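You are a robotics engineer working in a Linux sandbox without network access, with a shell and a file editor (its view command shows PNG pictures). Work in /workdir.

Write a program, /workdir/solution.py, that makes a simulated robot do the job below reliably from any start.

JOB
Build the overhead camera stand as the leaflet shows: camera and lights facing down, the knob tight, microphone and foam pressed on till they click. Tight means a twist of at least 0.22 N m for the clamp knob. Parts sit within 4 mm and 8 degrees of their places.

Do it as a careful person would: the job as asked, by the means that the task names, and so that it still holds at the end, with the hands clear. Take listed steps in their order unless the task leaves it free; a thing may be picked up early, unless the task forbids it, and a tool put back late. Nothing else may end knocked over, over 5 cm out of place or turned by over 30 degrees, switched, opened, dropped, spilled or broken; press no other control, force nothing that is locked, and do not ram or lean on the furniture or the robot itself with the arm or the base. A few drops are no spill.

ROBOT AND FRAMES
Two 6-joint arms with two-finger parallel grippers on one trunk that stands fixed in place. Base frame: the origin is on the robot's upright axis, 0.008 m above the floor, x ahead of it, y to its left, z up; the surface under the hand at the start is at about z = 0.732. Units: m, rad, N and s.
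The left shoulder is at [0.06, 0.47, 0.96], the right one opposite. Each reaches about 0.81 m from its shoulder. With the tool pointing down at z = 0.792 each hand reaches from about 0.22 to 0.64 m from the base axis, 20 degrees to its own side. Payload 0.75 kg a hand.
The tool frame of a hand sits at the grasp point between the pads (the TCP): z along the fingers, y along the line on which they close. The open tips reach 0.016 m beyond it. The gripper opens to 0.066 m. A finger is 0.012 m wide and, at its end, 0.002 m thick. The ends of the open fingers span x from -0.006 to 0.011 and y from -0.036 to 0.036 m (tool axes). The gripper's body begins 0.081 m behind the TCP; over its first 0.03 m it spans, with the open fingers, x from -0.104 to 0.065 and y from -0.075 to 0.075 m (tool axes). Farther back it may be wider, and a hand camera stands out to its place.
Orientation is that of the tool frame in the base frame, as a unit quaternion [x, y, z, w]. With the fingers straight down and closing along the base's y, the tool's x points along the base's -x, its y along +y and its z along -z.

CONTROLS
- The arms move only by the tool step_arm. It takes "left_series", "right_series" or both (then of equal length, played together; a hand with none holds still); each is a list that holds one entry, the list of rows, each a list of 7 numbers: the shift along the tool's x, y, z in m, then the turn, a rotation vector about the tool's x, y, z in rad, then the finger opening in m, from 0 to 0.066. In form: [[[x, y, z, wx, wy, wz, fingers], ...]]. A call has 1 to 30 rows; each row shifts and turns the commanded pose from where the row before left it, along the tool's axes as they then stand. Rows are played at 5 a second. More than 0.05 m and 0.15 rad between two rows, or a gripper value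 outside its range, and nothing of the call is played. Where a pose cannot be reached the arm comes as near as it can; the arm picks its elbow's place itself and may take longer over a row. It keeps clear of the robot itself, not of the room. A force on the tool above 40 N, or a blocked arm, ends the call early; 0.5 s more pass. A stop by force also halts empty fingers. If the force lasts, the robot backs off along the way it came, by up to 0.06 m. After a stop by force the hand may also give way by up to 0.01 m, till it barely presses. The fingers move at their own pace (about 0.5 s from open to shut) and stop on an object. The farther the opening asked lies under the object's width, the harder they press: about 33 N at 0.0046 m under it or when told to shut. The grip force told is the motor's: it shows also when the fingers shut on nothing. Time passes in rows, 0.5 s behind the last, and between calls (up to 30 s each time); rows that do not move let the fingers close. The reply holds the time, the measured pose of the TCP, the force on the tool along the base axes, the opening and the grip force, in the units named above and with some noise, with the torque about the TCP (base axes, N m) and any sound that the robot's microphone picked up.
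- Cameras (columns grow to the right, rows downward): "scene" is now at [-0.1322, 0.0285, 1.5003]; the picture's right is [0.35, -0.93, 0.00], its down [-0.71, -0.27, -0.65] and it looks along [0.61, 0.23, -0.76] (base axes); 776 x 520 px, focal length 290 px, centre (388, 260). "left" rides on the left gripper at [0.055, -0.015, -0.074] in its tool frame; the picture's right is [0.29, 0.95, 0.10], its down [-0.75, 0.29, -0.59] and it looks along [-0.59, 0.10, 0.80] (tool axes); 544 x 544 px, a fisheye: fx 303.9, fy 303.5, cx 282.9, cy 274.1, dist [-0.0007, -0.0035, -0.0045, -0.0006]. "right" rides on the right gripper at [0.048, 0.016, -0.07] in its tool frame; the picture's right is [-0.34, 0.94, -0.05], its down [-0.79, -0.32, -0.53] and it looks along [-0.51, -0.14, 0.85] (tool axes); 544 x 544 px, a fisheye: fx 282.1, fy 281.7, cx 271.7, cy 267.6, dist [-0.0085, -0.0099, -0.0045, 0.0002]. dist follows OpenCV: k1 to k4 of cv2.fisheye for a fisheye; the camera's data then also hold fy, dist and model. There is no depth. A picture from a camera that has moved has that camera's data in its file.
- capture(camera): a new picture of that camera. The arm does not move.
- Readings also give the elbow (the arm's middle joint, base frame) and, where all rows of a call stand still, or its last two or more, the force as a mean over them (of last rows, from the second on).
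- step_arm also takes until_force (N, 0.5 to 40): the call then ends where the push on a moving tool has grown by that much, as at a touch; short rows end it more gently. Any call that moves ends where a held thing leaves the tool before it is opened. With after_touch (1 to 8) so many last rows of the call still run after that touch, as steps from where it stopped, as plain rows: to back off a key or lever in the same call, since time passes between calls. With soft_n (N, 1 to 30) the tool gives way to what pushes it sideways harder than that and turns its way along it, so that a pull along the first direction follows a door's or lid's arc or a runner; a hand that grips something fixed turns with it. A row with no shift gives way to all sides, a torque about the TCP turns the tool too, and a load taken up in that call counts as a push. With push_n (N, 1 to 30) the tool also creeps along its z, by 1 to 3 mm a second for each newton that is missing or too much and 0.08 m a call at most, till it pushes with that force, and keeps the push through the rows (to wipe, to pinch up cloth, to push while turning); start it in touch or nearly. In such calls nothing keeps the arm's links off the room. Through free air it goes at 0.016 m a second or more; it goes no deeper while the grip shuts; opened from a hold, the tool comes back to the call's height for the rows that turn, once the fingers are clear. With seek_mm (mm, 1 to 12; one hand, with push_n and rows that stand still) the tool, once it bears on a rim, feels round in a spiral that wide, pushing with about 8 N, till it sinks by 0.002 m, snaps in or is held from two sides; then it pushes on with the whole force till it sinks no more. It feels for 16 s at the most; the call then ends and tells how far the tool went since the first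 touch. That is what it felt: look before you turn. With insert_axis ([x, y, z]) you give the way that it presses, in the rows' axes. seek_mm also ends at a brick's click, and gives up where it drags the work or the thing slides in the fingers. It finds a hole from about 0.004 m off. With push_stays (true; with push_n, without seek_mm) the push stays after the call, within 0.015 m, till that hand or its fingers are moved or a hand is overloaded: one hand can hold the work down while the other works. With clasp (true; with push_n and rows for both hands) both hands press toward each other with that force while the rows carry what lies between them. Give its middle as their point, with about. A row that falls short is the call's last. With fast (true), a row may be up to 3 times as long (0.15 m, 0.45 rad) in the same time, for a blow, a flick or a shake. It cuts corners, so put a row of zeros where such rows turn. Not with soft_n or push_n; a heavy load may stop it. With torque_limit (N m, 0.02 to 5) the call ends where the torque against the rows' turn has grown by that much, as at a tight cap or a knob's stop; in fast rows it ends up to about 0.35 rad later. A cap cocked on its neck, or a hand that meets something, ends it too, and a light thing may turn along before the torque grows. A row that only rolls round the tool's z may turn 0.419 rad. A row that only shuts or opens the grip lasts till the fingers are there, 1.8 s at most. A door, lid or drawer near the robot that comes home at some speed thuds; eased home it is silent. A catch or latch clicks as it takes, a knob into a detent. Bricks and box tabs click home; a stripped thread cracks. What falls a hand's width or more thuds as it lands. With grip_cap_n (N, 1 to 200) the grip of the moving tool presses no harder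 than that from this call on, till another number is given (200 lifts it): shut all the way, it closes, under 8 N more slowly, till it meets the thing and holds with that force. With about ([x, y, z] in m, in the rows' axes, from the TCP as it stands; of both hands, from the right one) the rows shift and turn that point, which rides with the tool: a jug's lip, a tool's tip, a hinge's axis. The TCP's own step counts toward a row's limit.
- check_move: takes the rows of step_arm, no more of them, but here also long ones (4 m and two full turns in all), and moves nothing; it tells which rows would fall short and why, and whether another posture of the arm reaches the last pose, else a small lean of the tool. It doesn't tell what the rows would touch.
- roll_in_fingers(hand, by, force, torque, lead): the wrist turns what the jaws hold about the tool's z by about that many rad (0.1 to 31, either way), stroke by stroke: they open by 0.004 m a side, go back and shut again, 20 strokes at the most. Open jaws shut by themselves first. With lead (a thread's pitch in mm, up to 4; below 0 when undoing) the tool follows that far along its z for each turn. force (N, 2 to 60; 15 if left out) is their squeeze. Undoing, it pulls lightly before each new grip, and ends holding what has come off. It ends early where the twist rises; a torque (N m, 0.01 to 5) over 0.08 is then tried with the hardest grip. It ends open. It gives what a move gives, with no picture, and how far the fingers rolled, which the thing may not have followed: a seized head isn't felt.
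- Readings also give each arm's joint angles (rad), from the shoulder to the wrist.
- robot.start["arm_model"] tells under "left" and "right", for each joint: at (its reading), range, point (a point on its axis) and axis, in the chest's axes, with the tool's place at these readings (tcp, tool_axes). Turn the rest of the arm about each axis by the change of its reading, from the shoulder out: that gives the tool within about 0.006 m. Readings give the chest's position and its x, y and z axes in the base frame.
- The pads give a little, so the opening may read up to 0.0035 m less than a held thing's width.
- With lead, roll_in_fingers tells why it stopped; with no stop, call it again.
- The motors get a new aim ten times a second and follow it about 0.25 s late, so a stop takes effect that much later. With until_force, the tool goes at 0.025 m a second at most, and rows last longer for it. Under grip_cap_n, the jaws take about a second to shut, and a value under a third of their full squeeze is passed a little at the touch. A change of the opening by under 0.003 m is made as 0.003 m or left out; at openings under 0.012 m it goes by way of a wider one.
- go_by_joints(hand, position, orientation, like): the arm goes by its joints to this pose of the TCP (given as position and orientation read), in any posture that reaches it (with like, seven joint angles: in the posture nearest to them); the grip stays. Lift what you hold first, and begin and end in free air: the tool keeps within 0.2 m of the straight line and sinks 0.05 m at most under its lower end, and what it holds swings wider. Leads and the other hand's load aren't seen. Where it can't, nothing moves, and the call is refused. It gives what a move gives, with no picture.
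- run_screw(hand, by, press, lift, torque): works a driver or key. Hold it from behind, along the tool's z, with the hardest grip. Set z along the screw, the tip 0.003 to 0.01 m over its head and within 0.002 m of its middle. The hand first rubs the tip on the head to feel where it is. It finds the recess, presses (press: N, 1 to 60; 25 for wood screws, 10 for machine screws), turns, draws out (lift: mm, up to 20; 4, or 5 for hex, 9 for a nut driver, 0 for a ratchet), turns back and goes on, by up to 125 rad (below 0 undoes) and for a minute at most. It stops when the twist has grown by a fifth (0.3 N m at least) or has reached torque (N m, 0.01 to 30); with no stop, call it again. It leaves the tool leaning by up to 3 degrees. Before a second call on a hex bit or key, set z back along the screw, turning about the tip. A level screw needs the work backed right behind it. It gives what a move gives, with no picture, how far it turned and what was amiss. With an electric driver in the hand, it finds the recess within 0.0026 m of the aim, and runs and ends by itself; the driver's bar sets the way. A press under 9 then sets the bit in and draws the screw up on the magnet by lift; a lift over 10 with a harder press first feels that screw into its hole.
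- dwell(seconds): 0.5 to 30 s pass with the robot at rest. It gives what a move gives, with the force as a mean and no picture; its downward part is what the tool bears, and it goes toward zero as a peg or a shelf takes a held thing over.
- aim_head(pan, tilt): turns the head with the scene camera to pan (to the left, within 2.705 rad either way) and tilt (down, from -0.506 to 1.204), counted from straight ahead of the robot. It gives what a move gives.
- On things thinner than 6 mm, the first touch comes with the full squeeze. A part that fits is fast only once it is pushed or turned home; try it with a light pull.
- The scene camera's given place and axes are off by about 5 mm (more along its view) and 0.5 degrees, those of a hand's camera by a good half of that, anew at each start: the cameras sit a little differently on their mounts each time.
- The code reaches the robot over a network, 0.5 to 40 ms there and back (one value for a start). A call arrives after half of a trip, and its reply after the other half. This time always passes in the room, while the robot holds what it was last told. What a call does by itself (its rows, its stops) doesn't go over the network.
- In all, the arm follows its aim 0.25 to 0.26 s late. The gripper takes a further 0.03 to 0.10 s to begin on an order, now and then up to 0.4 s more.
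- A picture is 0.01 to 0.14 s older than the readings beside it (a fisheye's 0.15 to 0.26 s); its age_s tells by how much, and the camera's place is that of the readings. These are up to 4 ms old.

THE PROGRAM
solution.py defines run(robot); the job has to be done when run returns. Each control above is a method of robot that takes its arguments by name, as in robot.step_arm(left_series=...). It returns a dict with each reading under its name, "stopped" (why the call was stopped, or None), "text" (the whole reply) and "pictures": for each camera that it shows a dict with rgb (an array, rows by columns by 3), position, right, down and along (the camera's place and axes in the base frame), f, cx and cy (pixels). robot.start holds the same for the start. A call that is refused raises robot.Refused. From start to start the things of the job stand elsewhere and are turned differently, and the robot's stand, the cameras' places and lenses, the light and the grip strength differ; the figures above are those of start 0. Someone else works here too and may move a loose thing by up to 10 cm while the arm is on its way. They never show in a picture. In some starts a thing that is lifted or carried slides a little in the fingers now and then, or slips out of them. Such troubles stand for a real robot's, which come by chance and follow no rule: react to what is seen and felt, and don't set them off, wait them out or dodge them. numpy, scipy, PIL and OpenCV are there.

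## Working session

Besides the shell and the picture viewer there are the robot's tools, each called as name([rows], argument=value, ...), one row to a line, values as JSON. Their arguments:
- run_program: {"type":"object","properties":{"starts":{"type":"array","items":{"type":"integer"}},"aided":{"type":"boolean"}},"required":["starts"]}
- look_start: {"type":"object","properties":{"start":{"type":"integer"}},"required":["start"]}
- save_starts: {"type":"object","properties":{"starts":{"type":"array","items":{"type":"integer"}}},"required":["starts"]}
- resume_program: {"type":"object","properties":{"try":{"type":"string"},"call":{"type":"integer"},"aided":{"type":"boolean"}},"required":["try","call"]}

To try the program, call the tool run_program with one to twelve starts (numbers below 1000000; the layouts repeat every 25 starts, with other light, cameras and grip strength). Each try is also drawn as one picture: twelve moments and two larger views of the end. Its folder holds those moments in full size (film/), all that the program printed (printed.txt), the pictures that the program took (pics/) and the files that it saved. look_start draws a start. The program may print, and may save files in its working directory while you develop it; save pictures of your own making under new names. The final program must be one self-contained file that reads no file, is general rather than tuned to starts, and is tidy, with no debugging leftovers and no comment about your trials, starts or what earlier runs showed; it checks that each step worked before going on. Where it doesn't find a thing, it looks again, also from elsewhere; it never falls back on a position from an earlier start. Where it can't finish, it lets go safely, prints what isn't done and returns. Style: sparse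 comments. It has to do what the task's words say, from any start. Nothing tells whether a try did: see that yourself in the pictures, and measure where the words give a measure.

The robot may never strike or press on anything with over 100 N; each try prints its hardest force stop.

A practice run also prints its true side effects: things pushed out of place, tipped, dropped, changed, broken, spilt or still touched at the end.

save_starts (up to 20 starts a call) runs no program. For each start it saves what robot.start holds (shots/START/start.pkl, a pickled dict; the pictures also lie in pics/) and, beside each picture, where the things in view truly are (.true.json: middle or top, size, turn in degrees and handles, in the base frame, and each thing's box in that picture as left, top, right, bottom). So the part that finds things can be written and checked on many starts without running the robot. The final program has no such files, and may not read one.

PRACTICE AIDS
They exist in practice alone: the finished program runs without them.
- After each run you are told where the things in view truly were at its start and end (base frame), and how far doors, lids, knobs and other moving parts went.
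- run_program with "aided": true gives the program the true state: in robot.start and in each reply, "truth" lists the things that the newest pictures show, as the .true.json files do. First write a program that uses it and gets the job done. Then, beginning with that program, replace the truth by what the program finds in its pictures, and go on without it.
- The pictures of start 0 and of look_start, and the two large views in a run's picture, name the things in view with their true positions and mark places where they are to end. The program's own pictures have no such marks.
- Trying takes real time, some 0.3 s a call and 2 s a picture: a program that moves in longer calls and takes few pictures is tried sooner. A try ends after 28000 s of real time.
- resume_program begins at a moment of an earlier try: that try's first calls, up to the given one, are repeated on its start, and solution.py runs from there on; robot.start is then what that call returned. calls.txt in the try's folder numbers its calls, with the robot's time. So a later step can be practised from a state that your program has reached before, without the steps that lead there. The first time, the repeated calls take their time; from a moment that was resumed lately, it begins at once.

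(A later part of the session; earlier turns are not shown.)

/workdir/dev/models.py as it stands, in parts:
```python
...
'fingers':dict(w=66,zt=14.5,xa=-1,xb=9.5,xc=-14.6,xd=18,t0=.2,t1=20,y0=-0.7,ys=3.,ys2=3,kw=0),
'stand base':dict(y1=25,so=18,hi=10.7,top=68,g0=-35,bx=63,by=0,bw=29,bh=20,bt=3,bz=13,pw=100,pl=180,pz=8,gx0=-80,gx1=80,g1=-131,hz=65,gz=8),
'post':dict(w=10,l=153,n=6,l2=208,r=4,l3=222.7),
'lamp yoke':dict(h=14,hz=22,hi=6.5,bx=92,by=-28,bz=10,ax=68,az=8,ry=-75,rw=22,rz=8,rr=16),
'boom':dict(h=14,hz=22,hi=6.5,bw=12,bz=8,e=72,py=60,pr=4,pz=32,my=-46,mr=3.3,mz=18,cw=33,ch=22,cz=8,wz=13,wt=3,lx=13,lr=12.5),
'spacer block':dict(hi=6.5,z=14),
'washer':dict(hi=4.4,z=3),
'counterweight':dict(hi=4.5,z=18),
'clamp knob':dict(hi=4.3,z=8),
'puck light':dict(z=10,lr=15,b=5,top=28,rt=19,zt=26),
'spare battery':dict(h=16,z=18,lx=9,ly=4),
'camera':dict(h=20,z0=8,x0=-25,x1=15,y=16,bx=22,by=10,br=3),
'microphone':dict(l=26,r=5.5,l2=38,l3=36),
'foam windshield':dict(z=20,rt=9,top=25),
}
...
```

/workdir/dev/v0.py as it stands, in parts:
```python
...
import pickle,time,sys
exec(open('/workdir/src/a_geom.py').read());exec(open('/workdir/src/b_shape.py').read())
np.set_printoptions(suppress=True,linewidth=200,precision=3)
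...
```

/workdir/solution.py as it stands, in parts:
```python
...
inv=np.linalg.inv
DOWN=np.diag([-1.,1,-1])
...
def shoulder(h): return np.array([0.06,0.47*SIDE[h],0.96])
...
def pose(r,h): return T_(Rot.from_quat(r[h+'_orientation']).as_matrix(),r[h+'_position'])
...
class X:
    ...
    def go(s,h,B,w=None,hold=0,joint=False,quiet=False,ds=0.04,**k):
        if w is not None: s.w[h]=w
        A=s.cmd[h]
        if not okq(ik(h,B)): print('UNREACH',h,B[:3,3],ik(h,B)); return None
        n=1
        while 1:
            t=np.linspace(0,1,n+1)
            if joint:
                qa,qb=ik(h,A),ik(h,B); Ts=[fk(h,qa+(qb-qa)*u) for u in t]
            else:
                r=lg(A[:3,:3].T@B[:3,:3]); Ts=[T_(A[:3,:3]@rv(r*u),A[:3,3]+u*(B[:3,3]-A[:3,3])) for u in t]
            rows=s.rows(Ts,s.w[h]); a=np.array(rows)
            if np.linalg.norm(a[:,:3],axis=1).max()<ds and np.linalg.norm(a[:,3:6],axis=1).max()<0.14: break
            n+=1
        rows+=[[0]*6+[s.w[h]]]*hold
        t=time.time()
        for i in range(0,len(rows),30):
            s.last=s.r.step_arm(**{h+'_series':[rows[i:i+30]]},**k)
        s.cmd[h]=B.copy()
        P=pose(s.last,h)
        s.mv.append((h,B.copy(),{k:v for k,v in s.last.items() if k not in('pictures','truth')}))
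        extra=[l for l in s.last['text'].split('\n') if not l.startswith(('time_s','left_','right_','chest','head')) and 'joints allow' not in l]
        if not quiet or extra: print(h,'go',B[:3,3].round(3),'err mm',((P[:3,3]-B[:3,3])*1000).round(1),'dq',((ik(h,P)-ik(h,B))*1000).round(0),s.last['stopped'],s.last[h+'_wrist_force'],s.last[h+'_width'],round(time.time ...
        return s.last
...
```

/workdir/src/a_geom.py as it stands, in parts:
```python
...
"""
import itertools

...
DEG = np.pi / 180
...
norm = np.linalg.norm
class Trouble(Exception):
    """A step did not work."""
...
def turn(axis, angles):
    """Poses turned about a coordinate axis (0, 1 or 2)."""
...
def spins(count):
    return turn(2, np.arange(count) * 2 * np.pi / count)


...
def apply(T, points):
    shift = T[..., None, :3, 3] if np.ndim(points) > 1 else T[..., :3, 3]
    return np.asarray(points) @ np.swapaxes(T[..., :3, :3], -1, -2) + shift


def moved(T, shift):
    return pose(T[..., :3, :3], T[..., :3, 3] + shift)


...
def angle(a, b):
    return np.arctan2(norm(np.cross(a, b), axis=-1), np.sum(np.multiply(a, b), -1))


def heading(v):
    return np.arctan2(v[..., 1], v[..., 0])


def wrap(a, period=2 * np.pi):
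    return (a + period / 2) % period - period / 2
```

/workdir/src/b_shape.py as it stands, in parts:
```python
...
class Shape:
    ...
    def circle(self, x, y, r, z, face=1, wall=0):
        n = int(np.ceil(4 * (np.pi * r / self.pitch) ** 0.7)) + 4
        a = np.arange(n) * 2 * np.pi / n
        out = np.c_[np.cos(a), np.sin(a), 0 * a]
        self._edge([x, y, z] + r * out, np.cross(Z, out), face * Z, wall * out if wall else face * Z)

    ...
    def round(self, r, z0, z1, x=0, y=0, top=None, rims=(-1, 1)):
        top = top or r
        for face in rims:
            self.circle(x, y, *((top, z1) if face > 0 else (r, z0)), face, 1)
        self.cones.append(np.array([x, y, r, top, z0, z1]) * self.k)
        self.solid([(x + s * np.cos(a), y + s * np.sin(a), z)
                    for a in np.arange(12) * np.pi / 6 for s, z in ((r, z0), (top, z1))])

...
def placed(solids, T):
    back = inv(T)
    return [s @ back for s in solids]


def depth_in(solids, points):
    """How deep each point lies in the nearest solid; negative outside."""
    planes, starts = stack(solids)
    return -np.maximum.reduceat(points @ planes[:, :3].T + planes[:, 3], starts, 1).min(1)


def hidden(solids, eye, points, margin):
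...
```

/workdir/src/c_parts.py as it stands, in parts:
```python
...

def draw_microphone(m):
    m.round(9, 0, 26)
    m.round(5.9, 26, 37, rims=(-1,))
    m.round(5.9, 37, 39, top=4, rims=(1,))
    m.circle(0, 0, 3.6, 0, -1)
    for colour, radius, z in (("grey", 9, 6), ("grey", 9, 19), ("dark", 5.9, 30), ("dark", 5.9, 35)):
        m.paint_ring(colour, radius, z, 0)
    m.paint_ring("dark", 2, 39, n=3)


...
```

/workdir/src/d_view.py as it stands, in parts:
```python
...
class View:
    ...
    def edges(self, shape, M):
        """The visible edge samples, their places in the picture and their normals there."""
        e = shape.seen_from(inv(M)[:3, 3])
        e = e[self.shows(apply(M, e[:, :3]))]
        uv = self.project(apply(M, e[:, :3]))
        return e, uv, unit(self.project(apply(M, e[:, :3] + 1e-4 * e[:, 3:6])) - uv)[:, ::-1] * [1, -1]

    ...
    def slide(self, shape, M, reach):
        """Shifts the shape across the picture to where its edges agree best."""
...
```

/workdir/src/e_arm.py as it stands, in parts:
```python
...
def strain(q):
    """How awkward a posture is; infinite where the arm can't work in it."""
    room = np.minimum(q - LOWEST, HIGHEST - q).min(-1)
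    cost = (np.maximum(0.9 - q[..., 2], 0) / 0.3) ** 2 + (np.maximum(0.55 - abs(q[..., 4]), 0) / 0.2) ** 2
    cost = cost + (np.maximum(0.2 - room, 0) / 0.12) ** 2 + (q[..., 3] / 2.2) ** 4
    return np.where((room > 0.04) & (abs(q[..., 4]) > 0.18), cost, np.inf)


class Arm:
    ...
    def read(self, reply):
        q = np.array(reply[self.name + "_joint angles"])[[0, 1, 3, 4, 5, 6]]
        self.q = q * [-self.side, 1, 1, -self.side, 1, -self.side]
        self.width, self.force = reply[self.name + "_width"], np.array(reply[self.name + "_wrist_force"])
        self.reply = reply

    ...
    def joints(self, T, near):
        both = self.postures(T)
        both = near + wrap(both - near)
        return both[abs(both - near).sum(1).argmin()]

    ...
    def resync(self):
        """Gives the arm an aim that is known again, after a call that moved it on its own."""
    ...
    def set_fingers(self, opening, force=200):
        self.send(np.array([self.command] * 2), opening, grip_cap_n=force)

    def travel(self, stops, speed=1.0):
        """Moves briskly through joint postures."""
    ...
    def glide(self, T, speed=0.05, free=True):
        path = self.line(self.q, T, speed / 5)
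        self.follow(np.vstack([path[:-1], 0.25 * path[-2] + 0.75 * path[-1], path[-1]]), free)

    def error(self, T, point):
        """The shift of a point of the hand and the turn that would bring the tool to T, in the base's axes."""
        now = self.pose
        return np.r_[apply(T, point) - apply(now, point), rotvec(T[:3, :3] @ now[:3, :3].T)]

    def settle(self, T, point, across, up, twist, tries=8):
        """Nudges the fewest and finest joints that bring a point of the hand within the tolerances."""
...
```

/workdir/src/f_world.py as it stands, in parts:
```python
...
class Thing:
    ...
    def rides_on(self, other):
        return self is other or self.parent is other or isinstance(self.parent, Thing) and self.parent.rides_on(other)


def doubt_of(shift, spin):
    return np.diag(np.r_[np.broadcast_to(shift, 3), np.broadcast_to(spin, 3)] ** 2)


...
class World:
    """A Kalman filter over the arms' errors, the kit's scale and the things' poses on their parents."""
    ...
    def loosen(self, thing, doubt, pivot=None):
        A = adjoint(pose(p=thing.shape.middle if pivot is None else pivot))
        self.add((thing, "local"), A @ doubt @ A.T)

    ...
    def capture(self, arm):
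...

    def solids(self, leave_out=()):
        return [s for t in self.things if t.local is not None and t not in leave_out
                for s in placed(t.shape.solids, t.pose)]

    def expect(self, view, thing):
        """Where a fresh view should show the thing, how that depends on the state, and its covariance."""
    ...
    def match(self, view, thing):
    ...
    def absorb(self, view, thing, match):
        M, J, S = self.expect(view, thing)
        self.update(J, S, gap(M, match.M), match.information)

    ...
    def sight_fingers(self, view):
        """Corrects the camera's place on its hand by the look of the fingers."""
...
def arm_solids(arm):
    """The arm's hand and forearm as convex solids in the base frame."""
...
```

```bash
cd /workdir && cat > src/g_space.py <<'E'


# ---------------------------------------------------------------- free space

def hand_balls(opening):
    """Balls that cover the hand, as rows of centre and radius in the tool's frame."""
    finger = []
    for z in (15.6, 11, 5, -2, -10, -19, -30):
        u = (16 - z) / 46
        finger += [(x, y, z, 0.4 + 1.5 * u) for x in np.linspace(-1.3 - 16 * u, 8.4 + 9 * u, 3)
                   for y in (0.4 + 4 * u, 1.6 + 20 * u)]
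    finger += [(x, 14, z, 15) for x in (-12, 2, 17) for z in (-46, -66)]
    balls = [(x, k * (y + opening / MM / 2), z, r) for x, y, z, r in finger for k in (-1, 1)]
    balls += [(x, y, -95, 20) for x in (-10, 10) for y in range(-63, 64, 21)]
    balls += [(x, y, z, r) for x, z, r in ((53, -76, 18), (33, -88, 16), (-86, -115, 24), (-52, -125, 24))
              for y in (-12, 12)]
    balls += [(0, 0, z, 38) for z in (-130, -165, -200)]
    return np.array(balls) * MM


def load_balls(thing, local):
    points = thing.shape.edges[:, :3]
    points = points[np.unique((points / 0.008).round(), axis=0, return_index=True)[1]]
    return np.c_[apply(local, points), np.full(len(points), 2 * MM)]


def slab(x, y, z):
    return np.unique(ConvexHull(list(itertools.product(x, y, z))).equations.round(7), axis=0)


ROOM = [slab((-0.4, 0.2), (-0.8, 0.8), (0, 0.92)), slab((-1, 2), (0.78, 1), (0, 2))]


class Space:
    """What one arm has to keep clear of just now."""

    def __init__(self, world, arm, leave_out=()):
        self.arm, self.floor = arm, world.table_height
        self.groups = [(t.middle, t.shape.radius, placed(t.shape.solids, t.pose)) for t in world.things
                       if t.local is not None and not t.rides_on(arm) and t not in leave_out]
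        self.groups.append((np.zeros(3), 9, ROOM))
        for other in world.arms:
            if other is not arm:
                self.groups.append((other.frames(other.q)[3][:3, 3], 0.32, arm_solids(other)))

    def clearance(self, centres, radii):
        points = centres.reshape(-1, 3)
        room = np.minimum(points[:, 2] - self.floor, 0.1)
        for middle, radius, solids in self.groups:
            near = np.flatnonzero(((points - middle) ** 2).sum(1) < (radius + 0.065) ** 2)
            for some in np.array_split(near, 1 + len(near) // 8000) if len(near) else ():
                room[some] = np.minimum(room[some], -depth_in(solids, points[some]))
        return (room.reshape(centres.shape[:-1]) - radii).min(-1)

    def around_hand(self, T, opening):
        balls = hand_balls(opening)
        return self.clearance(apply(T, balls[:, :3]), balls[:, 3])

    def around_arm(self, q):
        """The clearance of the hand, its load and the forearm in each posture."""
        arm = self.arm
        frames, balls = arm.frames(q), hand_balls(arm.width)
        if arm.held:
            balls = np.vstack([balls, load_balls(arm.held, arm.held.local)])
        forearm = apply(frames[2], np.outer(np.linspace(0.05, 0.27, 5), Z))
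        return np.minimum(self.clearance(apply(frames[-1], balls[:, :3]), balls[:, 3]), self.clearance(forearm, 0.04))

    def route(self, goal):
        """Joint postures that lead to the goal through free space."""
        start, home = self.arm.q, self.arm.home
        ends = self.around_arm(np.array([start, goal])) - 1.5 * MM

        def is_free(a, b):
            q = np.linspace(a, b, 2 + int(norm((b - a) * [3, 3, 3, 1, 1, 0.7]) / 0.08))
            away = norm((q[:, None] - [start, goal]) * [3, 3, 3, 1, 1, 0.7], axis=2)
            return (self.around_arm(q) > np.minimum((ends + 0.025 * away).min(1), 0.028)).all()

        lifts = [np.array([0, -a, b, 0, a - b, 0]) for a, b in ((0.1, 0), (0.2, 0), (0.3, 0.2), (0.4, 0.1), (0.7, 0.4))]
        ways = [[]] + [[start + u * (goal - start) + lift] for lift in lifts for u in (0, 0.25, 0.5, 0.75, 1)]
        ways += [[start + a, goal + b] for a in lifts for b in lifts]
        ways += [[start + a, np.r_[home[:3], (start + goal)[3:] / 2], goal + b] for a in lifts for b in lifts]
        ways.sort(key=lambda way: norm(np.diff([start, *way, goal], axis=0) * [3, 3, 3, 1, 1, 1], axis=1).sum())
        chance = np.random.default_rng(0)
        ways += [[q + lifts[k % 4] + chance.normal(0, 0.15, 6) for q in (start, goal)] for k in range(150)]
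        for way in ways:
            stops = [start, *(np.clip(q, LOWEST, HIGHEST) for q in way), goal]
            if all(is_free(a, b) for a, b in zip(stops, stops[1:])):
                return stops[1:]
        raise Trouble(f"no free way for the {self.arm.name} arm")

    def lookouts(self, point, distance, elevation=55 * DEG, bearing=None):
        """Postures from which the hand's camera sees a point, the best first."""
        arm = self.arm
        outward = heading(point - arm.shoulder[:3, 3])
        far, high, side, roll, lean = (a.ravel() for a in np.meshgrid(
            distance * np.array([1, 1.25, 1.6, 2.1]), np.arange(10, 86, 15) * DEG, np.arange(-80, 81, 20) * DEG,
            np.array([0, -50, 50, -100, 100, -150, 150]) * DEG, np.array([0, 20]) * DEG))
        T = turn(2, outward + side) @ turn(1, high - np.pi / 2) @ DOWN
        eyes = point - far[:, None] * T[:, :3, 2]
        T = T @ turn(2, roll) @ turn(1, lean)
        T = moved(T, eyes - apply(T, arm.mount[:3, 3]))
        q = arm.postures(T)
        cost = 4 * np.log(far / distance) + ((high - elevation) / 0.4) ** 2
        cost += (side / 1.5) ** 2 if bearing is None else (wrap(outward + side - bearing) / 0.4) ** 2
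        cost = (cost[:, None] + 0.5 * strain(q) + 0.35 * abs(q - arm.q).max(-1)).ravel()
        order = np.argsort(cost)[:np.isfinite(cost).sum()]
        solids = [s for middle, radius, group in self.groups for s in group if depth_in([s], point[None])[0] < -0.02]
        for some in np.array_split(order, 1 + len(order) // 30) if len(order) else ():
            postures = q.reshape(-1, 6)[some]
            yield from postures[(self.around_arm(postures) > 0.025) & ~hidden(solids, point, eyes[some // 2], 4 * MM)]
E
cat > src/h_plan.py <<'E'


# ---------------------------------------------------------------- grasps

OPEN_BY, HOVER = 0.014, 0.022


class Grasp:
    """The tool's pose in a part's frame, with the part's width between the fingers."""

    def __init__(self, T, width, cost=0.0):
        self.T, self.width, self.cost = T, width, cost


def grasps_of(thing, scale):
    grasps = []
    for rank, (middle, axis, width, beyond) in enumerate(thing.kind.grips):
        for y in (axis, -axis)[:1 + thing.kind.sides % 2]:
            upright = pose(np.c_[np.cross(y, -Z), y, -Z], np.array(middle) * scale * MM)
            grasps += [Grasp(upright @ turn(1, lean) @ pose(p=np.array([-3.5, 0, beyond - 16]) * MM),
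                             width * scale * MM, 0.5 * rank) for lean in np.arange(-180, 180, 7.5) * DEG]
    return grasps


class Place:
    """A pose of a part, with what it costs each arm to have it there in each grasp."""

    def __init__(self, thing, T, rise=0.0, drop=0.0, cost=0.0):
        self.thing, self.T, self.rise, self.drop, self.cost = thing, T, rise, drop, cost
        self.poses = T @ thing.twins

    def rate(self, arm, grasps):
        """Costs by grasp, twin and wrist posture, leaving obstacles aside."""
        tools = self.poses @ np.array([grasp.T for grasp in grasps])[:, None]
        lean = angle(tools[..., :3, 2], -Z)
        low = apply(self.T, self.thing.shape.points)[:, 2].min()
        usable = lean < np.where(tools[..., 2, 3] - low > 0.07, 95 * DEG, (95 if self.rise else 57) * DEG)
        cost = np.full(lean.shape + (2,), np.inf)
        T = tools[usable]
        q, above = arm.postures(T), arm.postures(moved(T, (self.rise + HOVER) * Z))
        cost[usable] = (np.maximum(strain(q), 0.7 * strain(above)) + (lean[usable, None] / (32 * DEG)) ** 2
                        + np.where(abs(q - above).max(-1) < 1, 0, np.inf))
        return cost

    def crowding(self, space, grasp, twins):
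        """What the obstacles add to those costs."""
        tools = moved(self.poses[twins] @ grasp.T, self.drop * Z)
        opening = min(grasp.width + OPEN_BY, WIDEST)
        room = np.minimum(space.around_hand(tools, opening), space.around_hand(tools, grasp.width))
        backed = tools @ pose(p=-0.025 * Z)
        for T in [backed] + [moved(tools, u * self.rise * Z) for u in (0.5, 1) if self.rise]:
            room = np.minimum(room, space.around_hand(T, opening))
        return np.where(room > 0, 3 * np.exp(-np.maximum(room, 0) / (2 * MM)), np.inf)


def fits_hand(thing, grasp):
    for opening in (grasp.width + 1.5 * MM, min(grasp.width + OPEN_BY, WIDEST)):
        balls = hand_balls(opening)
        if (depth_in(thing.shape.solids, apply(grasp.T, balls[:, :3])) + balls[:, 3]).max() > 0:
            return False
    return True


class Stance:
    """One way of having a part at a place: the arm, its grasp and posture, and the part's pose."""

    def __init__(self, place, arm, grasp, twin, branch, cost):
        self.place, self.arm, self.grasp, self.twin, self.cost = place, arm, grasp, twin, cost
        self.T = place.poses[twin]
        self.q = arm.postures(self.T @ grasp.T)[branch]


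class Planner:
    """Finds the cheapest chain of grasps that brings a part to one of its goals, by way of other places."""

    REGRIP = 5.0

    def __init__(self, world, thing, goals, stops=()):
        self.spaces = {arm: Space(world, arm, [thing], alone=True) for arm in world.arms}
        grasps = [grasp for grasp in grasps_of(thing, world.scale) if fits_hand(thing, grasp)]
        self.holder = thing.parent if thing.parent in world.arms else None
        if self.holder:
            grasps.append(Grasp(inv(thing.local), self.holder.width + 1.5 * MM, np.inf))
        self.holds = list(itertools.product(world.arms, grasps))
        self.places = [*goals, *stops] + ([] if self.holder else [Place(thing, thing.pose)])
        self.goals = len(goals)
        self.tables = [np.concatenate([place.rate(arm, grasps) for arm in world.arms]) for place in self.places]
        self.best = np.array([table.min((1, 2)) for table in self.tables])
        self.checked = set()

    def chain(self):
        """The cheapest list of (place, hold) by the present costs."""
        extra = np.array([place.cost for place in self.places])
        taking = self.best + [grasp.cost for _, grasp in self.holds]
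        remaining = np.where(np.arange(len(self.places)) < self.goals, extra, np.inf)
        for _ in range(4):
            holding = (self.best + remaining[:, None]).min(0)
            remaining[self.goals:] = (extra + self.REGRIP + (taking + holding).min(1))[self.goals:]
        holding = (self.best + remaining[:, None]).min(0)
        links, place = [], len(self.places) - 1
        if self.holder:
            hold = max(i for i, (arm, _) in enumerate(self.holds) if arm is self.holder)
            place, total = (self.best[:, hold] + remaining).argmin(), holding[hold]
            links.append((place, hold))
        else:
            total = remaining[place] - self.REGRIP
        while np.isfinite(total) and place >= self.goals:
            hold = (taking[place] + holding).argmin()
            links.append((place, hold))
            place = (self.best[:, hold] + remaining).argmin()
            links.append((place, hold))
        return links, total

    def solve(self):
        while True:
            links, self.total = self.chain()
            if not np.isfinite(self.total):
                raise Trouble(f"no grasp brings the {self.places[0].thing.name} to its place")
            if self.checked.issuperset(links):
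                return [Stance(self.places[p], *self.holds[h], *divmod(self.tables[p][h].argmin(), 2), self.best[p, h])
                        for p, h in links]
            for p, h in set(links) - self.checked:
                (arm, grasp), costs = self.holds[h], self.tables[p][h]
                twins = np.flatnonzero(np.isfinite(costs).any(1))
                costs[twins] += self.places[p].crowding(self.spaces[arm], grasp, twins)[:, None]
                self.best[p, h] = costs.min()
                self.checked.add((p, h))
E
python3 - <<'E'
p='/workdir/src/g_space.py';s=open(p).read()
s=s.replace("leave_out=()):\n        self.arm, self.floor","leave_out=(), alone=False):\n        self.arm, self.floor").replace("if other is not arm:\n                self.groups","if other is not arm and not alone:\n                self.groups")
open(p,'w').write(s)
E
cat > dev/dbg.py <<'E'


# ---- development only
import pickle, time, os
cv2.setNumThreads(1)
np.set_printoptions(suppress=True, linewidth=200, precision=2)
_n = [0]
def _draw(v, items, size=480, crop=True):
    k = 2; im = cv2.resize(v.rgb[..., ::-1], None, fx=k, fy=k, interpolation=cv2.INTER_CUBIC); im = (255 * (im / 255.) ** .7).astype('u1')
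    al = np.vstack([(uv + .5) * k - .5 for uv in items] + [np.zeros((0, 2))])
    if crop and len(al): c = (al.min(0) + al.max(0)) / 2; r = (al.max(0) - al.min(0)).max() / 2 + 50
    else: c = np.array(im.shape[1::-1]) / 2; r = c.max()
    z = size / 2 / r
    im = cv2.warpAffine(im, np.array([[z, 0, size / 2 - z * c[0]], [0, z, size / 2 - z * c[1]]]), (size, size))
    for u in (al - c) * z + size / 2: cv2.circle(im, (int(u[0] * 16), int(u[1] * 16)), 10, (0, 255, 0), -1, cv2.LINE_AA, 4)
    return im
def _save(v, items, tag, **k):
    os.makedirs('dbg', exist_ok=True); _n[0] += 1
    im = _draw(v, items, **k); cv2.putText(im, '%d %s' % (_n[0], tag), (4, 16), 0, .5, (0, 255, 255), 1, cv2.LINE_AA)
    cv2.imwrite('dbg/%04d.jpg' % _n[0], im); return _n[0]
_lf = []
def log(*a):
    if not _lf: _lf.append(open('log.txt', 'w'))
    print(*a, file=_lf[0], flush=True)
E
cat > dev/e3.py <<'E'

NAMES={'stand base':'base','post':'post','lamp yoke':'yoke','spacer block':'spacer','boom':'boom','washer':'washer','counterweight':'weight','camera':'camera','puck light':'puck','spare battery':'battery','clamp knob':'knob','microphone':'microphone','foam windshield':'foam'}
class Lab:
    def __init__(s,robot):
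        s.robot=robot;s.arms=s.L,s.R=[Arm(robot,'left',1),Arm(robot,'right',-1)]
        s.t={n:Thing(n,KIT[n.rstrip('2')]) for n in list(KIT)+['puck2']}
        s.w=World(robot,s.arms,list(s.t.values()))
        for a in s.arms: a.resync();a.travel([a.home])
        robot.aim_head(pan=0,tilt=.9)
        seen=set()
        for t in robot.capture(camera='scene')['truth']:
            n=NAMES.get(t['name'])
            if not n: continue
            if n in seen: n+='2'
            seen.add(n);th=s.t[n];R=rot(Z*t['yaw']*DEG);th.tilt=t['tilt']
            if n=='camera': R=R@rot(-Y*13*DEG)
            if t['tilt']>45: R=rot(X*np.pi/2)
            if n=='base': s.w.table_height=t['foot_top_z'][0]-.008
            s.w.put(th,pose(R,t['centre']-R@th.shape.middle),doubt_of(.004,.03))
    def see(s,v,*things,least=.4):
        out=[]
        for th in things:
            m=s.w.match(v,th);out.append(m)
            if m.count<6: log('  see',v.arm.name,th.name,'hidden');continue
            M=s.w.expect(v,th)[0]
            n=_save(v,[v.edges(th.shape,m.M)[1]],'%s %s %.2f'%(v.arm.name,th.name,m.score))
            log('  see',n,v.arm.name,th.name,'sc %.2f n %d sur %.0f'%(m.score,m.count,m.surprise),gap(M,m.M)*1000)
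            if m.score>least and m.surprise<60: s.w.absorb(v,th,m)
        return out
    def go(s,a,q,**k): a.travel(Space(s.w,a).route(q),**k)
    def look(s,a,p,d,**k):
        s.go(a,next(Space(s.w,a).lookouts(p,d,**k)));a.set_fingers(a.opening);return s.w.capture(a)
    def calibrate(s):
        b=s.t['base']
        for a in s.arms:
            m=s.w.sight_fingers(s.w.capture(a));log('fingers',m.score,gap(a.rated_mount,a.mount)*1000)
            o=heading(b.middle-a.shoulder[:3,3])
            for d,e,az in((.26,55,0),(.2,70,.7),(.2,35,.5),(.22,35,-.6),(.22,70,-.8),(.32,70,0)):
                s.see(s.look(a,b.middle,d,elevation=e*DEG,bearing=o+az),b)
            log(a.name,a.offsets*1000,s.w.scale);s.go(a,a.home)
    def truth(s,*names):
        for t in s.robot.capture(camera='scene')['truth']:
            if NAMES.get(t['name']) in names: log('  TRUTH',t['name'],t['centre'],t['yaw'],t['tilt'],t['foot_top_z'],'est',s.t[NAMES[t['name']]].middle.round(4).tolist())
    def state(s,a,tag,T=None):
        r=a.reply
        log(' ',tag,'t',r['time_s'],'z %.1f'%(a.pose[2,3]*1000),'' if T is None else a.error(T,np.zeros(3))*1000,'F',a.force,'w',a.width,r[a.name+'_grip_force'],[l for l in r['text'].split('\n') if not l.startswith(('time_s','left_','right_','chest','head')) and 'joints allow' not in l] or '')
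    def orient(s,th):
        a=s.L if th.middle[1]>0 else s.R
        v=s.look(a,th.middle,.2,elevation=70*DEG)
        if th.tilt>45:
            s.w.expect(v,th);c=th.middle
            ms=[v.slide(th.shape,inv(v.pose)@pose(R,c-R@th.shape.middle),16) for R in[rot(Z*x)@rot(X*np.pi/2) for x in np.arange(0,6.28,.04 if th.name=='post' else .2)]]
            s.w.put(th,v.pose@max(ms,key=lambda m:m.score).M,doubt_of(.003,.04))
        s.see(v,th);return a
    def pick(s,th,st,force=200):
        a,g=st.arm,st.grasp;G=th.twins[st.twin]@g.T
        for o in s.arms:
            if o is not a and abs(o.q-o.home).max()>.1: s.go(o,o.home)
        log('pick',th.name,a.name,'q',st.q,'lean %.0f'%(angle((th.pose@G)[:3,2],-Z)/DEG),'cost %.1f'%st.cost)
        a.opening=WIDEST
        s.go(a,a.joints(th.pose@G@pose(p=-.05*Z),st.q));a.set_fingers(WIDEST);s.w.loosen(th,doubt_of(.002,.02));s.see(s.w.capture(a),th)
        a.opening=min(WIDEST,g.width+OPEN_BY)
        for back in(.03,.018):
            T=th.pose@G@pose(p=-back*Z);a.glide(T);s.state(a,'pre',T)
        s.see(s.w.capture(a),th)
        T=th.pose@G;a.glide(T);s.state(a,'at',T);ok=a.settle(T,.012*Z,.7*MM,1*MM,.015,4);s.state(a,'settled %s'%ok,T)
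        a.set_fingers(0,force);s.state(a,'closed %.1f'%(g.width*1000),T)
        s.w.put(th,th.pose,doubt_of(1.5*MM,.03),a)
        T=moved(a.pose,.035*Z);a.glide(T,free=th.name!='base');s.state(a,'lifted',T);s.see(s.w.capture(a),th);log('  in hand vs plan',gap(inv(G),th.local)*1000)
        return a
    def seat(s,th):
        n,p=th.kind.seat;par=s.t[n];T=par.pose@pose(p=np.array(p)*[-1 if th.name=='puck2' else 1,1,1]*s.w.scale*MM)
        return par,T
    def release(s,a,th,par,by=.010):
        T=th.pose;a.set_fingers(a.width+by);s.state(a,'opened');s.w.put(th,T,doubt_of(1.5*MM,.02),par)
        a.glide(a.pose@pose(p=-.035*Z));a.set_fingers(WIDEST)
    def mount(s,name,extra=0,keep=False):
        th=s.t[name];log('=====',name);s.orient(th);rise=th.kind.rise*s.w.scale*MM;par,T=s.seat(th);base=s.t['base']
        drop={'washer':.004}.get(name,0)
        plan=Planner(s.w,th,[Place(th,T,rise,drop)]).solve();a=s.pick(th,plan[0])
        st=Planner(s.w,th,[Place(th,T,rise,drop)]).solve()[0];th.local=th.local@inv(th.twins[st.twin]);s.w.put(th,th.pose,doubt_of(1*MM,.02),a)
        aim=lambda h:moved(s.seat(th)[1],h*par.pose[:3,2])@inv(th.local)
        log('seat q',st.q,'lean %.0f'%(angle(aim(0)[:3,2],-Z)/DEG),'cost %.1f'%st.cost)
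        o=s.R if a is s.L else s.L
        stand=[t for t in s.t.values() if t.rides_on(base)]
        s.go(a,a.joints(aim(rise+HOVER),st.q));a.glide(aim(rise+.014));s.see(s.w.capture(a),th,*stand)
        s.see(s.look(o,s.seat(th)[1][:3,3]+rise*Z,.13,elevation=25*DEG),*stand,th)
        a.glide(aim(rise+.007));a.glide(aim(rise+.003));s.state(a,'near',aim(rise+.003));s.see(s.w.capture(a),th,*stand);s.see(s.w.capture(o),*stand,th)
        t0=a.reply['time_s'];ok=a.settle(aim(rise+.002),th.local[:3,3],.35*MM,1.5*MM,.01);s.state(a,'settled %s %.1fs'%(ok,a.reply['time_s']-t0),aim(rise+.002))
        hs=[rise-.003,rise-.006]+list(np.arange(rise-.012,0,-.008))+[0,-.003]+[-.003-.005*(k+1) for k in range(extra)]
        for h in sorted(set(hs),reverse=True):
            if h<drop-.0031-extra*.005: break
            lag=a.error(aim(h),th.local[:3,3])
            a.glide(aim(h),.03,free=False);s.state(a,'h %.0f'%(h*1000),aim(h))
            if h>0 and a.error(aim(h),np.zeros(3))[2]<-.005: log('BLOCKED');break
        for t in(base,par,th): s.w.loosen(t,doubt_of(1*MM,.01))
        s.see(s.w.capture(o),*stand,th);s.truth('base',name)
        if keep: s.go(o,o.home);return a
        s.release(a,th,par);s.see(s.w.capture(o),*stand,th);s.see(s.w.capture(a),*stand,th);log('RESULT',name,gap(s.seat(th)[1],th.pose)*1000);s.truth('base',name)
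        s.go(o,o.home);return a
def run(robot):
    s=Lab(robot);s.calibrate()
    for n in('post','yoke','spacer','boom','washer'): s.mount(n)
    log('cpu',time.process_time())
E
cat > mk.sh <<'E'
#!/bin/bash
cd /workdir; cat src/[a-h]_*.py dev/dbg.py "$@" > solution.py; python3 -m py_compile solution.py
E
chmod +x mk.sh; ./mk.sh dev/e3.py
```

```text
(no output)
```

run_program(starts=[12], aided=true)

```text
start 12: the program crashed; ended at 118 s after 93 calls; force stops 0; side effects: none; picture: runs/009_start12/film.png
truly, at the start (base frame, m): stand base middle [0.38, 0.112, 0.778], turned -94.0 degrees; post middle [0.526, 0.078, 0.755], turned -54.0 degrees; lamp yoke middle [0.499, 0.38, 0.763], turned 77.0 degrees; spacer block middle [0.406, 0.254, 0.752], turned 73.0 degrees; boom middle [0.332, -0.238, 0.767], turned -8.0 degrees; washer middle [0.389, 0.326, 0.754], turned -106.0 degrees; counterweight middle [0.324, 0.327, 0.754], turned -37.0 degrees; camera middle [0.559, -0.12, 0.76], turned 71.0 degrees; puck light middle [0.253, 0.44, 0.755], turned -141.0 degrees; puck light middle [0.351, 0.457, 0.759], turned 137.0 degrees; spare battery middle [0.425, -0.073, 0.754], turned 103.0 degrees; clamp knob middle [0.366, 0.392, 0.755], turned 63.0 degrees; microphone middle [0.501, -0.125, 0.754], turned -123.0 degrees; foam windshield middle [0.457, -0.348, 0.75], turned -148.0 degrees; painting t-shirt middle [0.554, -0.705, 0.764], its own corners (two of the hem, then the upper outer ends) [[0.572, -0.712, 0.739], [0.535, -0.655, 0.739], [0.512, -0.619, 0.743], [0.623, -0.775, 0.739]], the middle of its top edge [0.549, -0.59, 0.739], 24% lying open
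truly, at the end (base frame, m): stand base middle [0.38, 0.112, 0.778], turned -94.0 degrees; post middle [0.44, 0.108, 0.865], turned -94.0 degrees; lamp yoke middle [0.499, 0.38, 0.763], turned 77.0 degrees; spacer block middle [0.406, 0.254, 0.752], turned 73.0 degrees; boom middle [0.332, -0.238, 0.767], turned -8.0 degrees; washer middle [0.389, 0.326, 0.754], turned -106.0 degrees; counterweight middle [0.324, 0.327, 0.754], turned -37.0 degrees; camera middle [0.559, -0.12, 0.76], turned 71.0 degrees; puck light middle [0.253, 0.44, 0.755], turned -141.0 degrees; puck light middle [0.351, 0.457, 0.759], turned 137.0 degrees; spare battery middle [0.425, -0.073, 0.754], turned 103.0 degrees; clamp knob middle [0.366, 0.392, 0.755], turned 63.0 degrees; microphone middle [0.501, -0.125, 0.754], turned -123.0 degrees; foam windshield middle [0.457, -0.348, 0.75], turned -148.0 degrees; camera stand board middle [0.423, 0.101, 0.746], turned -89.0 degrees; camera stand leaflet middle [0.747, -0.056, 0.862], turned -102.0 degrees
Traceback (most recent call last):
  File "solution.py", line 1298, in run
    for n in('post','yoke','spacer','boom','washer'): s.mount(n)
                                                      ~~~~~~~^^^
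  File "solution.py", line 1273, in mount
    th=s.t[name];log('=====',name);s.orient(th);rise=th.kind.rise*s.w.scale*MM;par,T=s.seat(th);base=s.t['base']
                                   ~~~~~~~~^^^^
  File "solution.py", line 1244, in orient
    v=s.look(a,th.middle,.2,elevation=70*DEG)
  File "solution.py", line 1227, in look
    s.go(a,next(Space(s.w,a).lookouts(p,d,**k)));a.set_fingers(a.opening);return s.w.capture(a)
    ~~~~^^^^^^^^^^^^^^^^^^^^^^^^^^^^^^^^^^^^^^^^
  File "solution.py", line 1225, in go
    def go(s,a,q,**k): a.travel(Space(s.w,a).route(q),**k)
                                ~~~~~~~~~~~~~~~~~~^^^
  File "solution.py", line 1023, in route
    raise Trouble(f"no free way for the {self.arm.name} arm")
<run_path>.Trouble: no free way for the left arm
```

```bash
cd /workdir && cat runs/009_start12/log.txt; cat > dev/mont.py <<'E'
import sys,cv2,numpy as np,glob
d=glob.glob('/workdir/runs/'+sys.argv[1])[-1];size=int(sys.argv[2]);ims=[]
for a in sys.argv[3:]:
    r=[int(x) for x in a.split('-')]
    for n in range(r[0],r[-1]+1): ims.append(cv2.resize(cv2.imread(d+'/dbg/%04d.jpg'%n),(size,size),interpolation=cv2.INTER_AREA))
c=min(len(ims),1500//size)
while len(ims)%c: ims.append(ims[0]*0)
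cv2.imwrite('/workdir/tmp/a.png',np.vstack([np.hstack(ims[i:i+c]) for i in range(0,len(ims),c)]))
E
```

```text
fingers 0.7967947942762332 [5.01 2.2  4.51 0.33 2.3  4.4 ]
  see 1 left base sc 0.70 n 844 sur 4 [ -5.7  -10.88  -5.95 -85.11 -25.18  49.42]
  see 2 left base sc 0.80 n 783 sur 1 [-4.29  0.49  1.1   4.4   7.01  4.88]
  see 3 left base sc 0.73 n 846 sur 3 [-2.12  0.85 -0.95  2.74  2.32  1.96]
  see 4 left base sc 0.79 n 825 sur 3 [ 1.94  1.79  1.81 -1.89 -0.02 -0.37]
  see 5 left base sc 0.76 n 784 sur 1 [-0.14  0.35  0.26  0.8   2.66  1.29]
  see 6 left base sc 0.76 n 836 sur 0 [-0.37  0.07  0.13 -0.35  2.2  -0.08]
left [-26.69   3.73  -9.88  52.14 -44.03  31.72] 0.9684228857415473
fingers 0.8116809052779482 [ 0.43  1.86 -0.82  1.38  3.36  0.91]
  see 7 right base sc 0.74 n 772 sur 0 [-2.18 -6.25 -1.19 -8.21  0.13 14.31]
  see 8 right base sc 0.78 n 784 sur 1 [ 0.14 -0.35  0.6   4.26  3.04 -1.73]
  see 9 right base sc 0.77 n 880 sur 1 [-0.07  0.51 -0.21 -0.01  0.71  1.31]
  see 10 right base sc 0.74 n 917 sur 1 [ 0.48  0.16 -0.18 -3.97 -1.55 -0.37]
  see 11 right base sc 0.80 n 828 sur 1 [ 0.28 -0.24 -0.22 -1.4   2.97 -1.03]
  see 12 right base sc 0.75 n 840 sur 0 [ 0.07 -0.16  0.06  1.33 -1.29  0.08]
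right [ -3.55   0.24   2.32 -13.66  -5.19  14.09] 0.9671717503819349
===== post
  see 13 left post sc 0.75 n 215 sur 0 [  0.83  -1.99  -0.29  -9.69  -8.24 -13.86]
pick post left q [-0.56  0.92  1.25 -0.8   0.63  1.23] lean 37 cost 1.7
  see 14 left post sc 0.84 n 134 sur 1 [-0.77  0.46  1.83  0.36 -0.67 10.4 ]
  pre t 66.1 z 784.7 [ 2.1  -0.76  5.97 -8.91 -4.01  6.34] F [-4.1  1.5  0.6] w 0.033 0.0 
  pre t 67.2 z 780.6 [-0.67 -0.37  0.48  1.21  1.6  -3.45] F [-3.9  2.9  2.1] w 0.033 0.1 
  see 15 left post sc 0.86 n 131 sur 7 [-0.01  0.36 -1.56  5.89 -1.78  6.5 ]
  at t 68.8 z 767.5 [ 0.14  1.71 -1.26  0.76 -6.3  -8.7 ] F [-3.7  2.2  1.8] w 0.033 0.0 
  settled True t 69.9 z 765.4 [ 0.13  0.19  0.85 -9.19 -3.59 -5.61] F [ 0.8  1.1 -0.3] w 0.033 0.1 
  closed 19.3 t 71.0 z 765.4 [ 0.13  0.19  0.85 -9.19 -3.59 -5.61] F [-0.7 -0.4  0.4] w 0.0185 33.2 
  lifted t 72.8 z 791.8 [ 2.92 -1.76  8.58 -7.58 -7.41  5.44] F [ 4.7 -3.1 -4.1] w 0.0185 33.0 
  see 16 left post sc 0.69 n 123 sur 0 [ 0.27  0.6   0.39  3.81 -1.43 -5.35]
  in hand vs plan [ 0.64  2.38  0.38 13.52 -7.   -6.16]
seat q [-0.43  0.6   1.7  -1.29  0.96 -1.13] lean 53 cost 2.9
  see 17 left post sc 0.77 n 123 sur 0 [ 0.18  0.04 -0.02  0.07 -1.25  0.66]
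  see 18 left base sc 0.73 n 180 sur 2 [ 0.48  0.41  0.65  0.45 -2.98  4.09]
  see 19 right base sc 0.75 n 507 sur 2 [-0.31 -0.84  0.32  0.33  6.15 -0.13]
  see 20 right post sc 0.45 n 52 sur 1 [-0.05  0.18 -0.36 -2.43  0.37  1.45]
  near t 91.0 z 916.0 [ 0.8   0.39 -1.83  3.9  -2.36  3.21] F [ 1.9 -0.5  0.2] w 0.0185 32.8 
  see 21 left post sc 0.80 n 123 sur 1 [ 0.13 -0.2   0.04 -1.44 -1.12  0.27]
  see 22 left base sc 0.72 n 125 sur 5 [-0.37 -0.56 -0.15 -2.44  1.52 -0.08]
  see 23 right base sc 0.75 n 482 sur 0 [ 0.03 -0.01  0.01  0.64  0.87 -0.55]
  see 24 right post sc 0.34 n 59 sur 0 [ 0.02  0.07 -0.14 -0.37  0.39  0.22]
  settled True 4.1s t 95.1 z 912.9 [-0.4  -0.07  0.36 -0.83 -3.65 -2.04] F [ 0.4 -0.2 -1.8] w 0.0185 33.3 
  h 51 t 96.2 z 908.6 [-0.34 -0.44 -0.36  1.19  1.6  -6.32] F [-1.8  0.2  0.8] w 0.0185 33.3 
  h 48 t 97.3 z 907.8 [-0.04  0.02 -2.58  4.33 -1.7  -5.81] F [-1.4  1.5  0.7] w 0.0185 32.9 
  h 42 t 98.7 z 901.4 [-0.45  0.25 -2.17  3.08 -3.26 -4.47] F [ 0.1 -0.4 -0.7] w 0.0185 33.0 
  h 34 t 100.0 z 892.0 [-0.93  0.44 -0.73  1.38 -1.96 -1.19] F [1.5 0.  1.3] w 0.0185 32.9 
  h 26 t 101.3 z 883.7 [-0.77  0.44 -0.46  0.03 -2.86  1.68] F [ 0.4 -0.3 -0.2] w 0.0185 33.1 
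  h 18 t 102.6 z 875.2 [-1.01  0.75  0.02 -0.12 -5.23  2.62] F [ 0.4 -0.3  0.8] w 0.0185 33.1 
  h 10 t 104.0 z 867.8 [-0.59  0.51 -0.51 -0.16 -2.74  4.34] F [ 1.4 -0.3  1.4] w 0.0185 32.5 
  h 2 t 105.3 z 860.5 [-0.39  0.56 -1.22  3.86  2.85  4.07] F [-0.6 -0.3  0.7] w 0.0185 33.2 
  h 0 t 106.4 z 858.3 [-0.39  0.31 -1.21  0.95 -3.6  -0.35] F [ 0.5 -1.5  0.8] w 0.0185 32.9 
  h -3 t 107.6 z 856.3 [-0.44  0.5  -2.19  2.35 -1.99  1.04] F [-0.5  0.   2.2] w 0.0185 33.1 
  see 25 right base sc 0.76 n 465 sur 0 [-0.03  0.03 -0.08 -0.    0.79 -0.12]
  see 26 right post sc 0.77 n 64 sur 0 [ 0.01 -0.41  0.38 -4.71 -0.36 -0.76]
  TRUTH stand base [0.38, 0.112, 0.778] -94.0 0 [0.746, 0.811] est [0.3849, 0.1102, 0.7799]
  TRUTH post [0.44, 0.107, 0.865] -94.0 0 [0.757, 0.973] est [0.4452, 0.1045, 0.8651]
  opened t 109.1 z 855.3  F [ 1.6 -0.9  1.2] w 0.0285 0.1 
  see 27 right base sc 0.77 n 466 sur 0 [-0.   -0.04 -0.   -0.14 -0.09  0.01]
  see 28 right post sc 0.58 n 66 sur 7 [  4.98  -0.68  -0.99   8.77 -16.93 -10.65]
  see 29 left base sc 0.74 n 498 sur 3 [ 0.13  0.58  0.22 -1.77 -1.87 -0.45]
  see 30 left post sc 0.74 n 98 sur 14 [-2.9   0.22  0.93 -5.32 -0.09  2.32]
RESULT post [  2.87  -0.7   -0.48   0.46 -20.78 -10.12]
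  TRUTH stand base [0.38, 0.112, 0.778] -94.0 0 [0.746, 0.811] est [0.3854, 0.1102, 0.7799]
  TRUTH post [0.44, 0.108, 0.865] -94.0 0 [0.757, 0.972] est [0.4444, 0.1043, 0.8649]
===== yoke
```

```bash
cd /workdir && python3 dev/mont.py 009_start12 370 15-17 22-24 28 30
```

```text
(no output)
```

View /workdir/tmp/a.png

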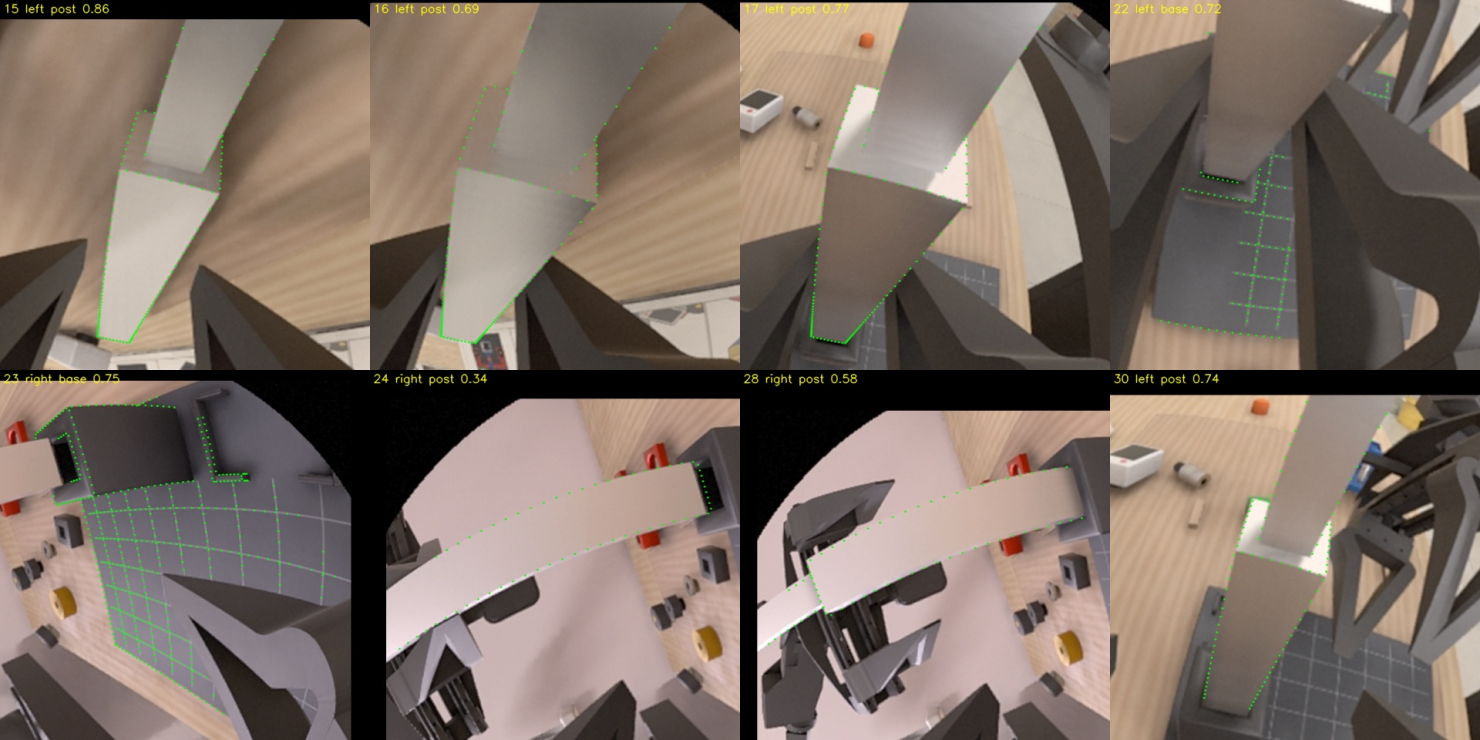

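```bash
cd /workdir && python3 - <<'E'
p='/workdir/src/g_space.py';s=open(p).read()
a=s.index("        lifts = [");b=s.index("        raise Trouble(f\"no free way")
s=s[:a]+'''        stops = [start, goal]
        for q in (start, goal):
            T = arm.frames(q)[-1]
            backed = [arm.joints(moved(T, up * Z - back * T[:3, 2]), q)
                      for back, up in ((0.04, 0), (0.09, 0), (0.15, 0), (0, 0.04), (0, 0.1), (0.05, 0.05))]
            stops += backed + [p + lift for p in (q, backed[1]) for lift in LIFTS]
        for u in (0.25, 0.5, 0.75):
            between = start + u * (goal - start)
            stops += [between + lift for lift in LIFTS] + [np.r_[arm.home[:3], between[3:]]]
        stops = np.vstack([stops[:2], np.clip(stops[2:], LOWEST + 0.05, HIGHEST - 0.05)])
        lengths = norm((stops[:, None] - stops) * LEVERS, axis=2)
        queue, reached = [(0, 0, [0])], set()
        while queue:
            _, gone, way = heapq.heappop(queue)
            if way[-1] in reached or len(way) > 1 and not is_free(*stops[way[-2:]]):
                continue
            if way[-1] == 1:
                return stops[way[1:]]
            reached.add(way[-1])
            for i, length in enumerate(gone + 0.3 + lengths[way[-1]]):
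                heapq.heappush(queue, (length + lengths[i, 1], length, way + [i]))
'''+s[b:]
s=s.replace("start, home = self.arm.q, self.arm.home","arm, start = self.arm, self.arm.q").replace("[3, 3, 3, 1, 1, 0.7]","LEVERS")
s=s.replace("\n\nclass Space:","\nLEVERS = np.array([3, 3, 3, 1, 1, 0.7])\nLIFTS = np.array([(0, -a, b, 0, (a - b) / 2, 0) for a, b in ((0.12, 0), (0.25, 0), (0.3, 0.3), (0.45, 0.15), (0.75, 0.4))])\n\n\nclass Space:".lstrip("\n").join(["",""]) if 0 else "LEVERS = np.array([3, 3, 3, 1, 1, 0.7])\nLIFTS = np.array([(0, -a, b, 0, (a - b) / 2, 0) for a, b in ((0.12, 0), (0.25, 0), (0.3, 0.3), (0.45, 0.15), (0.75, 0.4))])\n\n\nclass Space:")
s=s.replace("np.array([0, 20]) * DEG","np.array([12, 24]) * DEG")
open(p,'w').write(s)
p='/workdir/src/a_geom.py';s=open(p).read();s=s.replace("import itertools","import heapq\nimport itertools");open(p,'w').write(s)
p='/workdir/dev/e3.py';s=open(p).read()
s=s[:s.index("def run(robot)")]
s=s.replace("a.glide(a.pose@pose(p=-.035*Z));a.set_fingers(WIDEST)","a.glide(a.pose@pose(p=-.03*Z));a.set_fingers(WIDEST)")
s=s.replace("plan=Planner(s.w,th,[Place(th,T,rise,drop)]).solve();a=s.pick(th,plan[0])","""z=base.pose[2,3]
        stops=[Place(th,pose(p=[*p,z])@S@pose(p=-th.shape.middle*[1,1,0])) for p in s.spots for S in spins({0:1,1:12}.get(th.kind.sides,5))]
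        stops=[p for p in stops if Space(s.w,s.L,[th],True).clearance(apply(p.T,th.shape.edges[:,:3])+.012*Z,0)>.012]
        while 1:
            plan=Planner(s.w,th,[Place(th,T,rise,drop)],stops).solve();log('plan',[(p.arm.name,p.T[:3,3],round(p.cost,1)) for p in plan]);a=s.pick(th,plan[0])
            if len(plan)==2: break
            st=Planner(s.w,th,[plan[1].place]).solve()[0];P=st.T@inv(th.local);s.go(a,a.joints(moved(P,.03*Z),st.q));a.glide(moved(P,.01*Z));a.glide(P);s.release(a,th,None);s.see(s.w.capture(a),th)""")
open(p,'w').write(s)
E
cat > dev/e4.py <<'E'
def run(robot):
    s=Lab(robot);s.calibrate();c=s.t['post'].middle
    s.spots=[c[:2]+[0,d] for d in(-.1,0)]+[s.t['boom'].middle[:2],s.t['base'].middle[:2]+[-.05,-.16]]
    for n in('post','yoke','spacer','boom','washer'): s.mount(n)
    log('cpu',time.process_time())
    a=s.mount('knob',keep=True)
    for k in range(4):
        a.read(robot.roll_in_fingers(hand=a.name,by=6.28,force=15,torque=.3,lead=2));s.state(a,'rolled %s'%a.reply['stopped']);log(a.q);s.truth('base','knob')
E
./mk.sh dev/e3.py dev/e4.py
```

```text
(no output)
```

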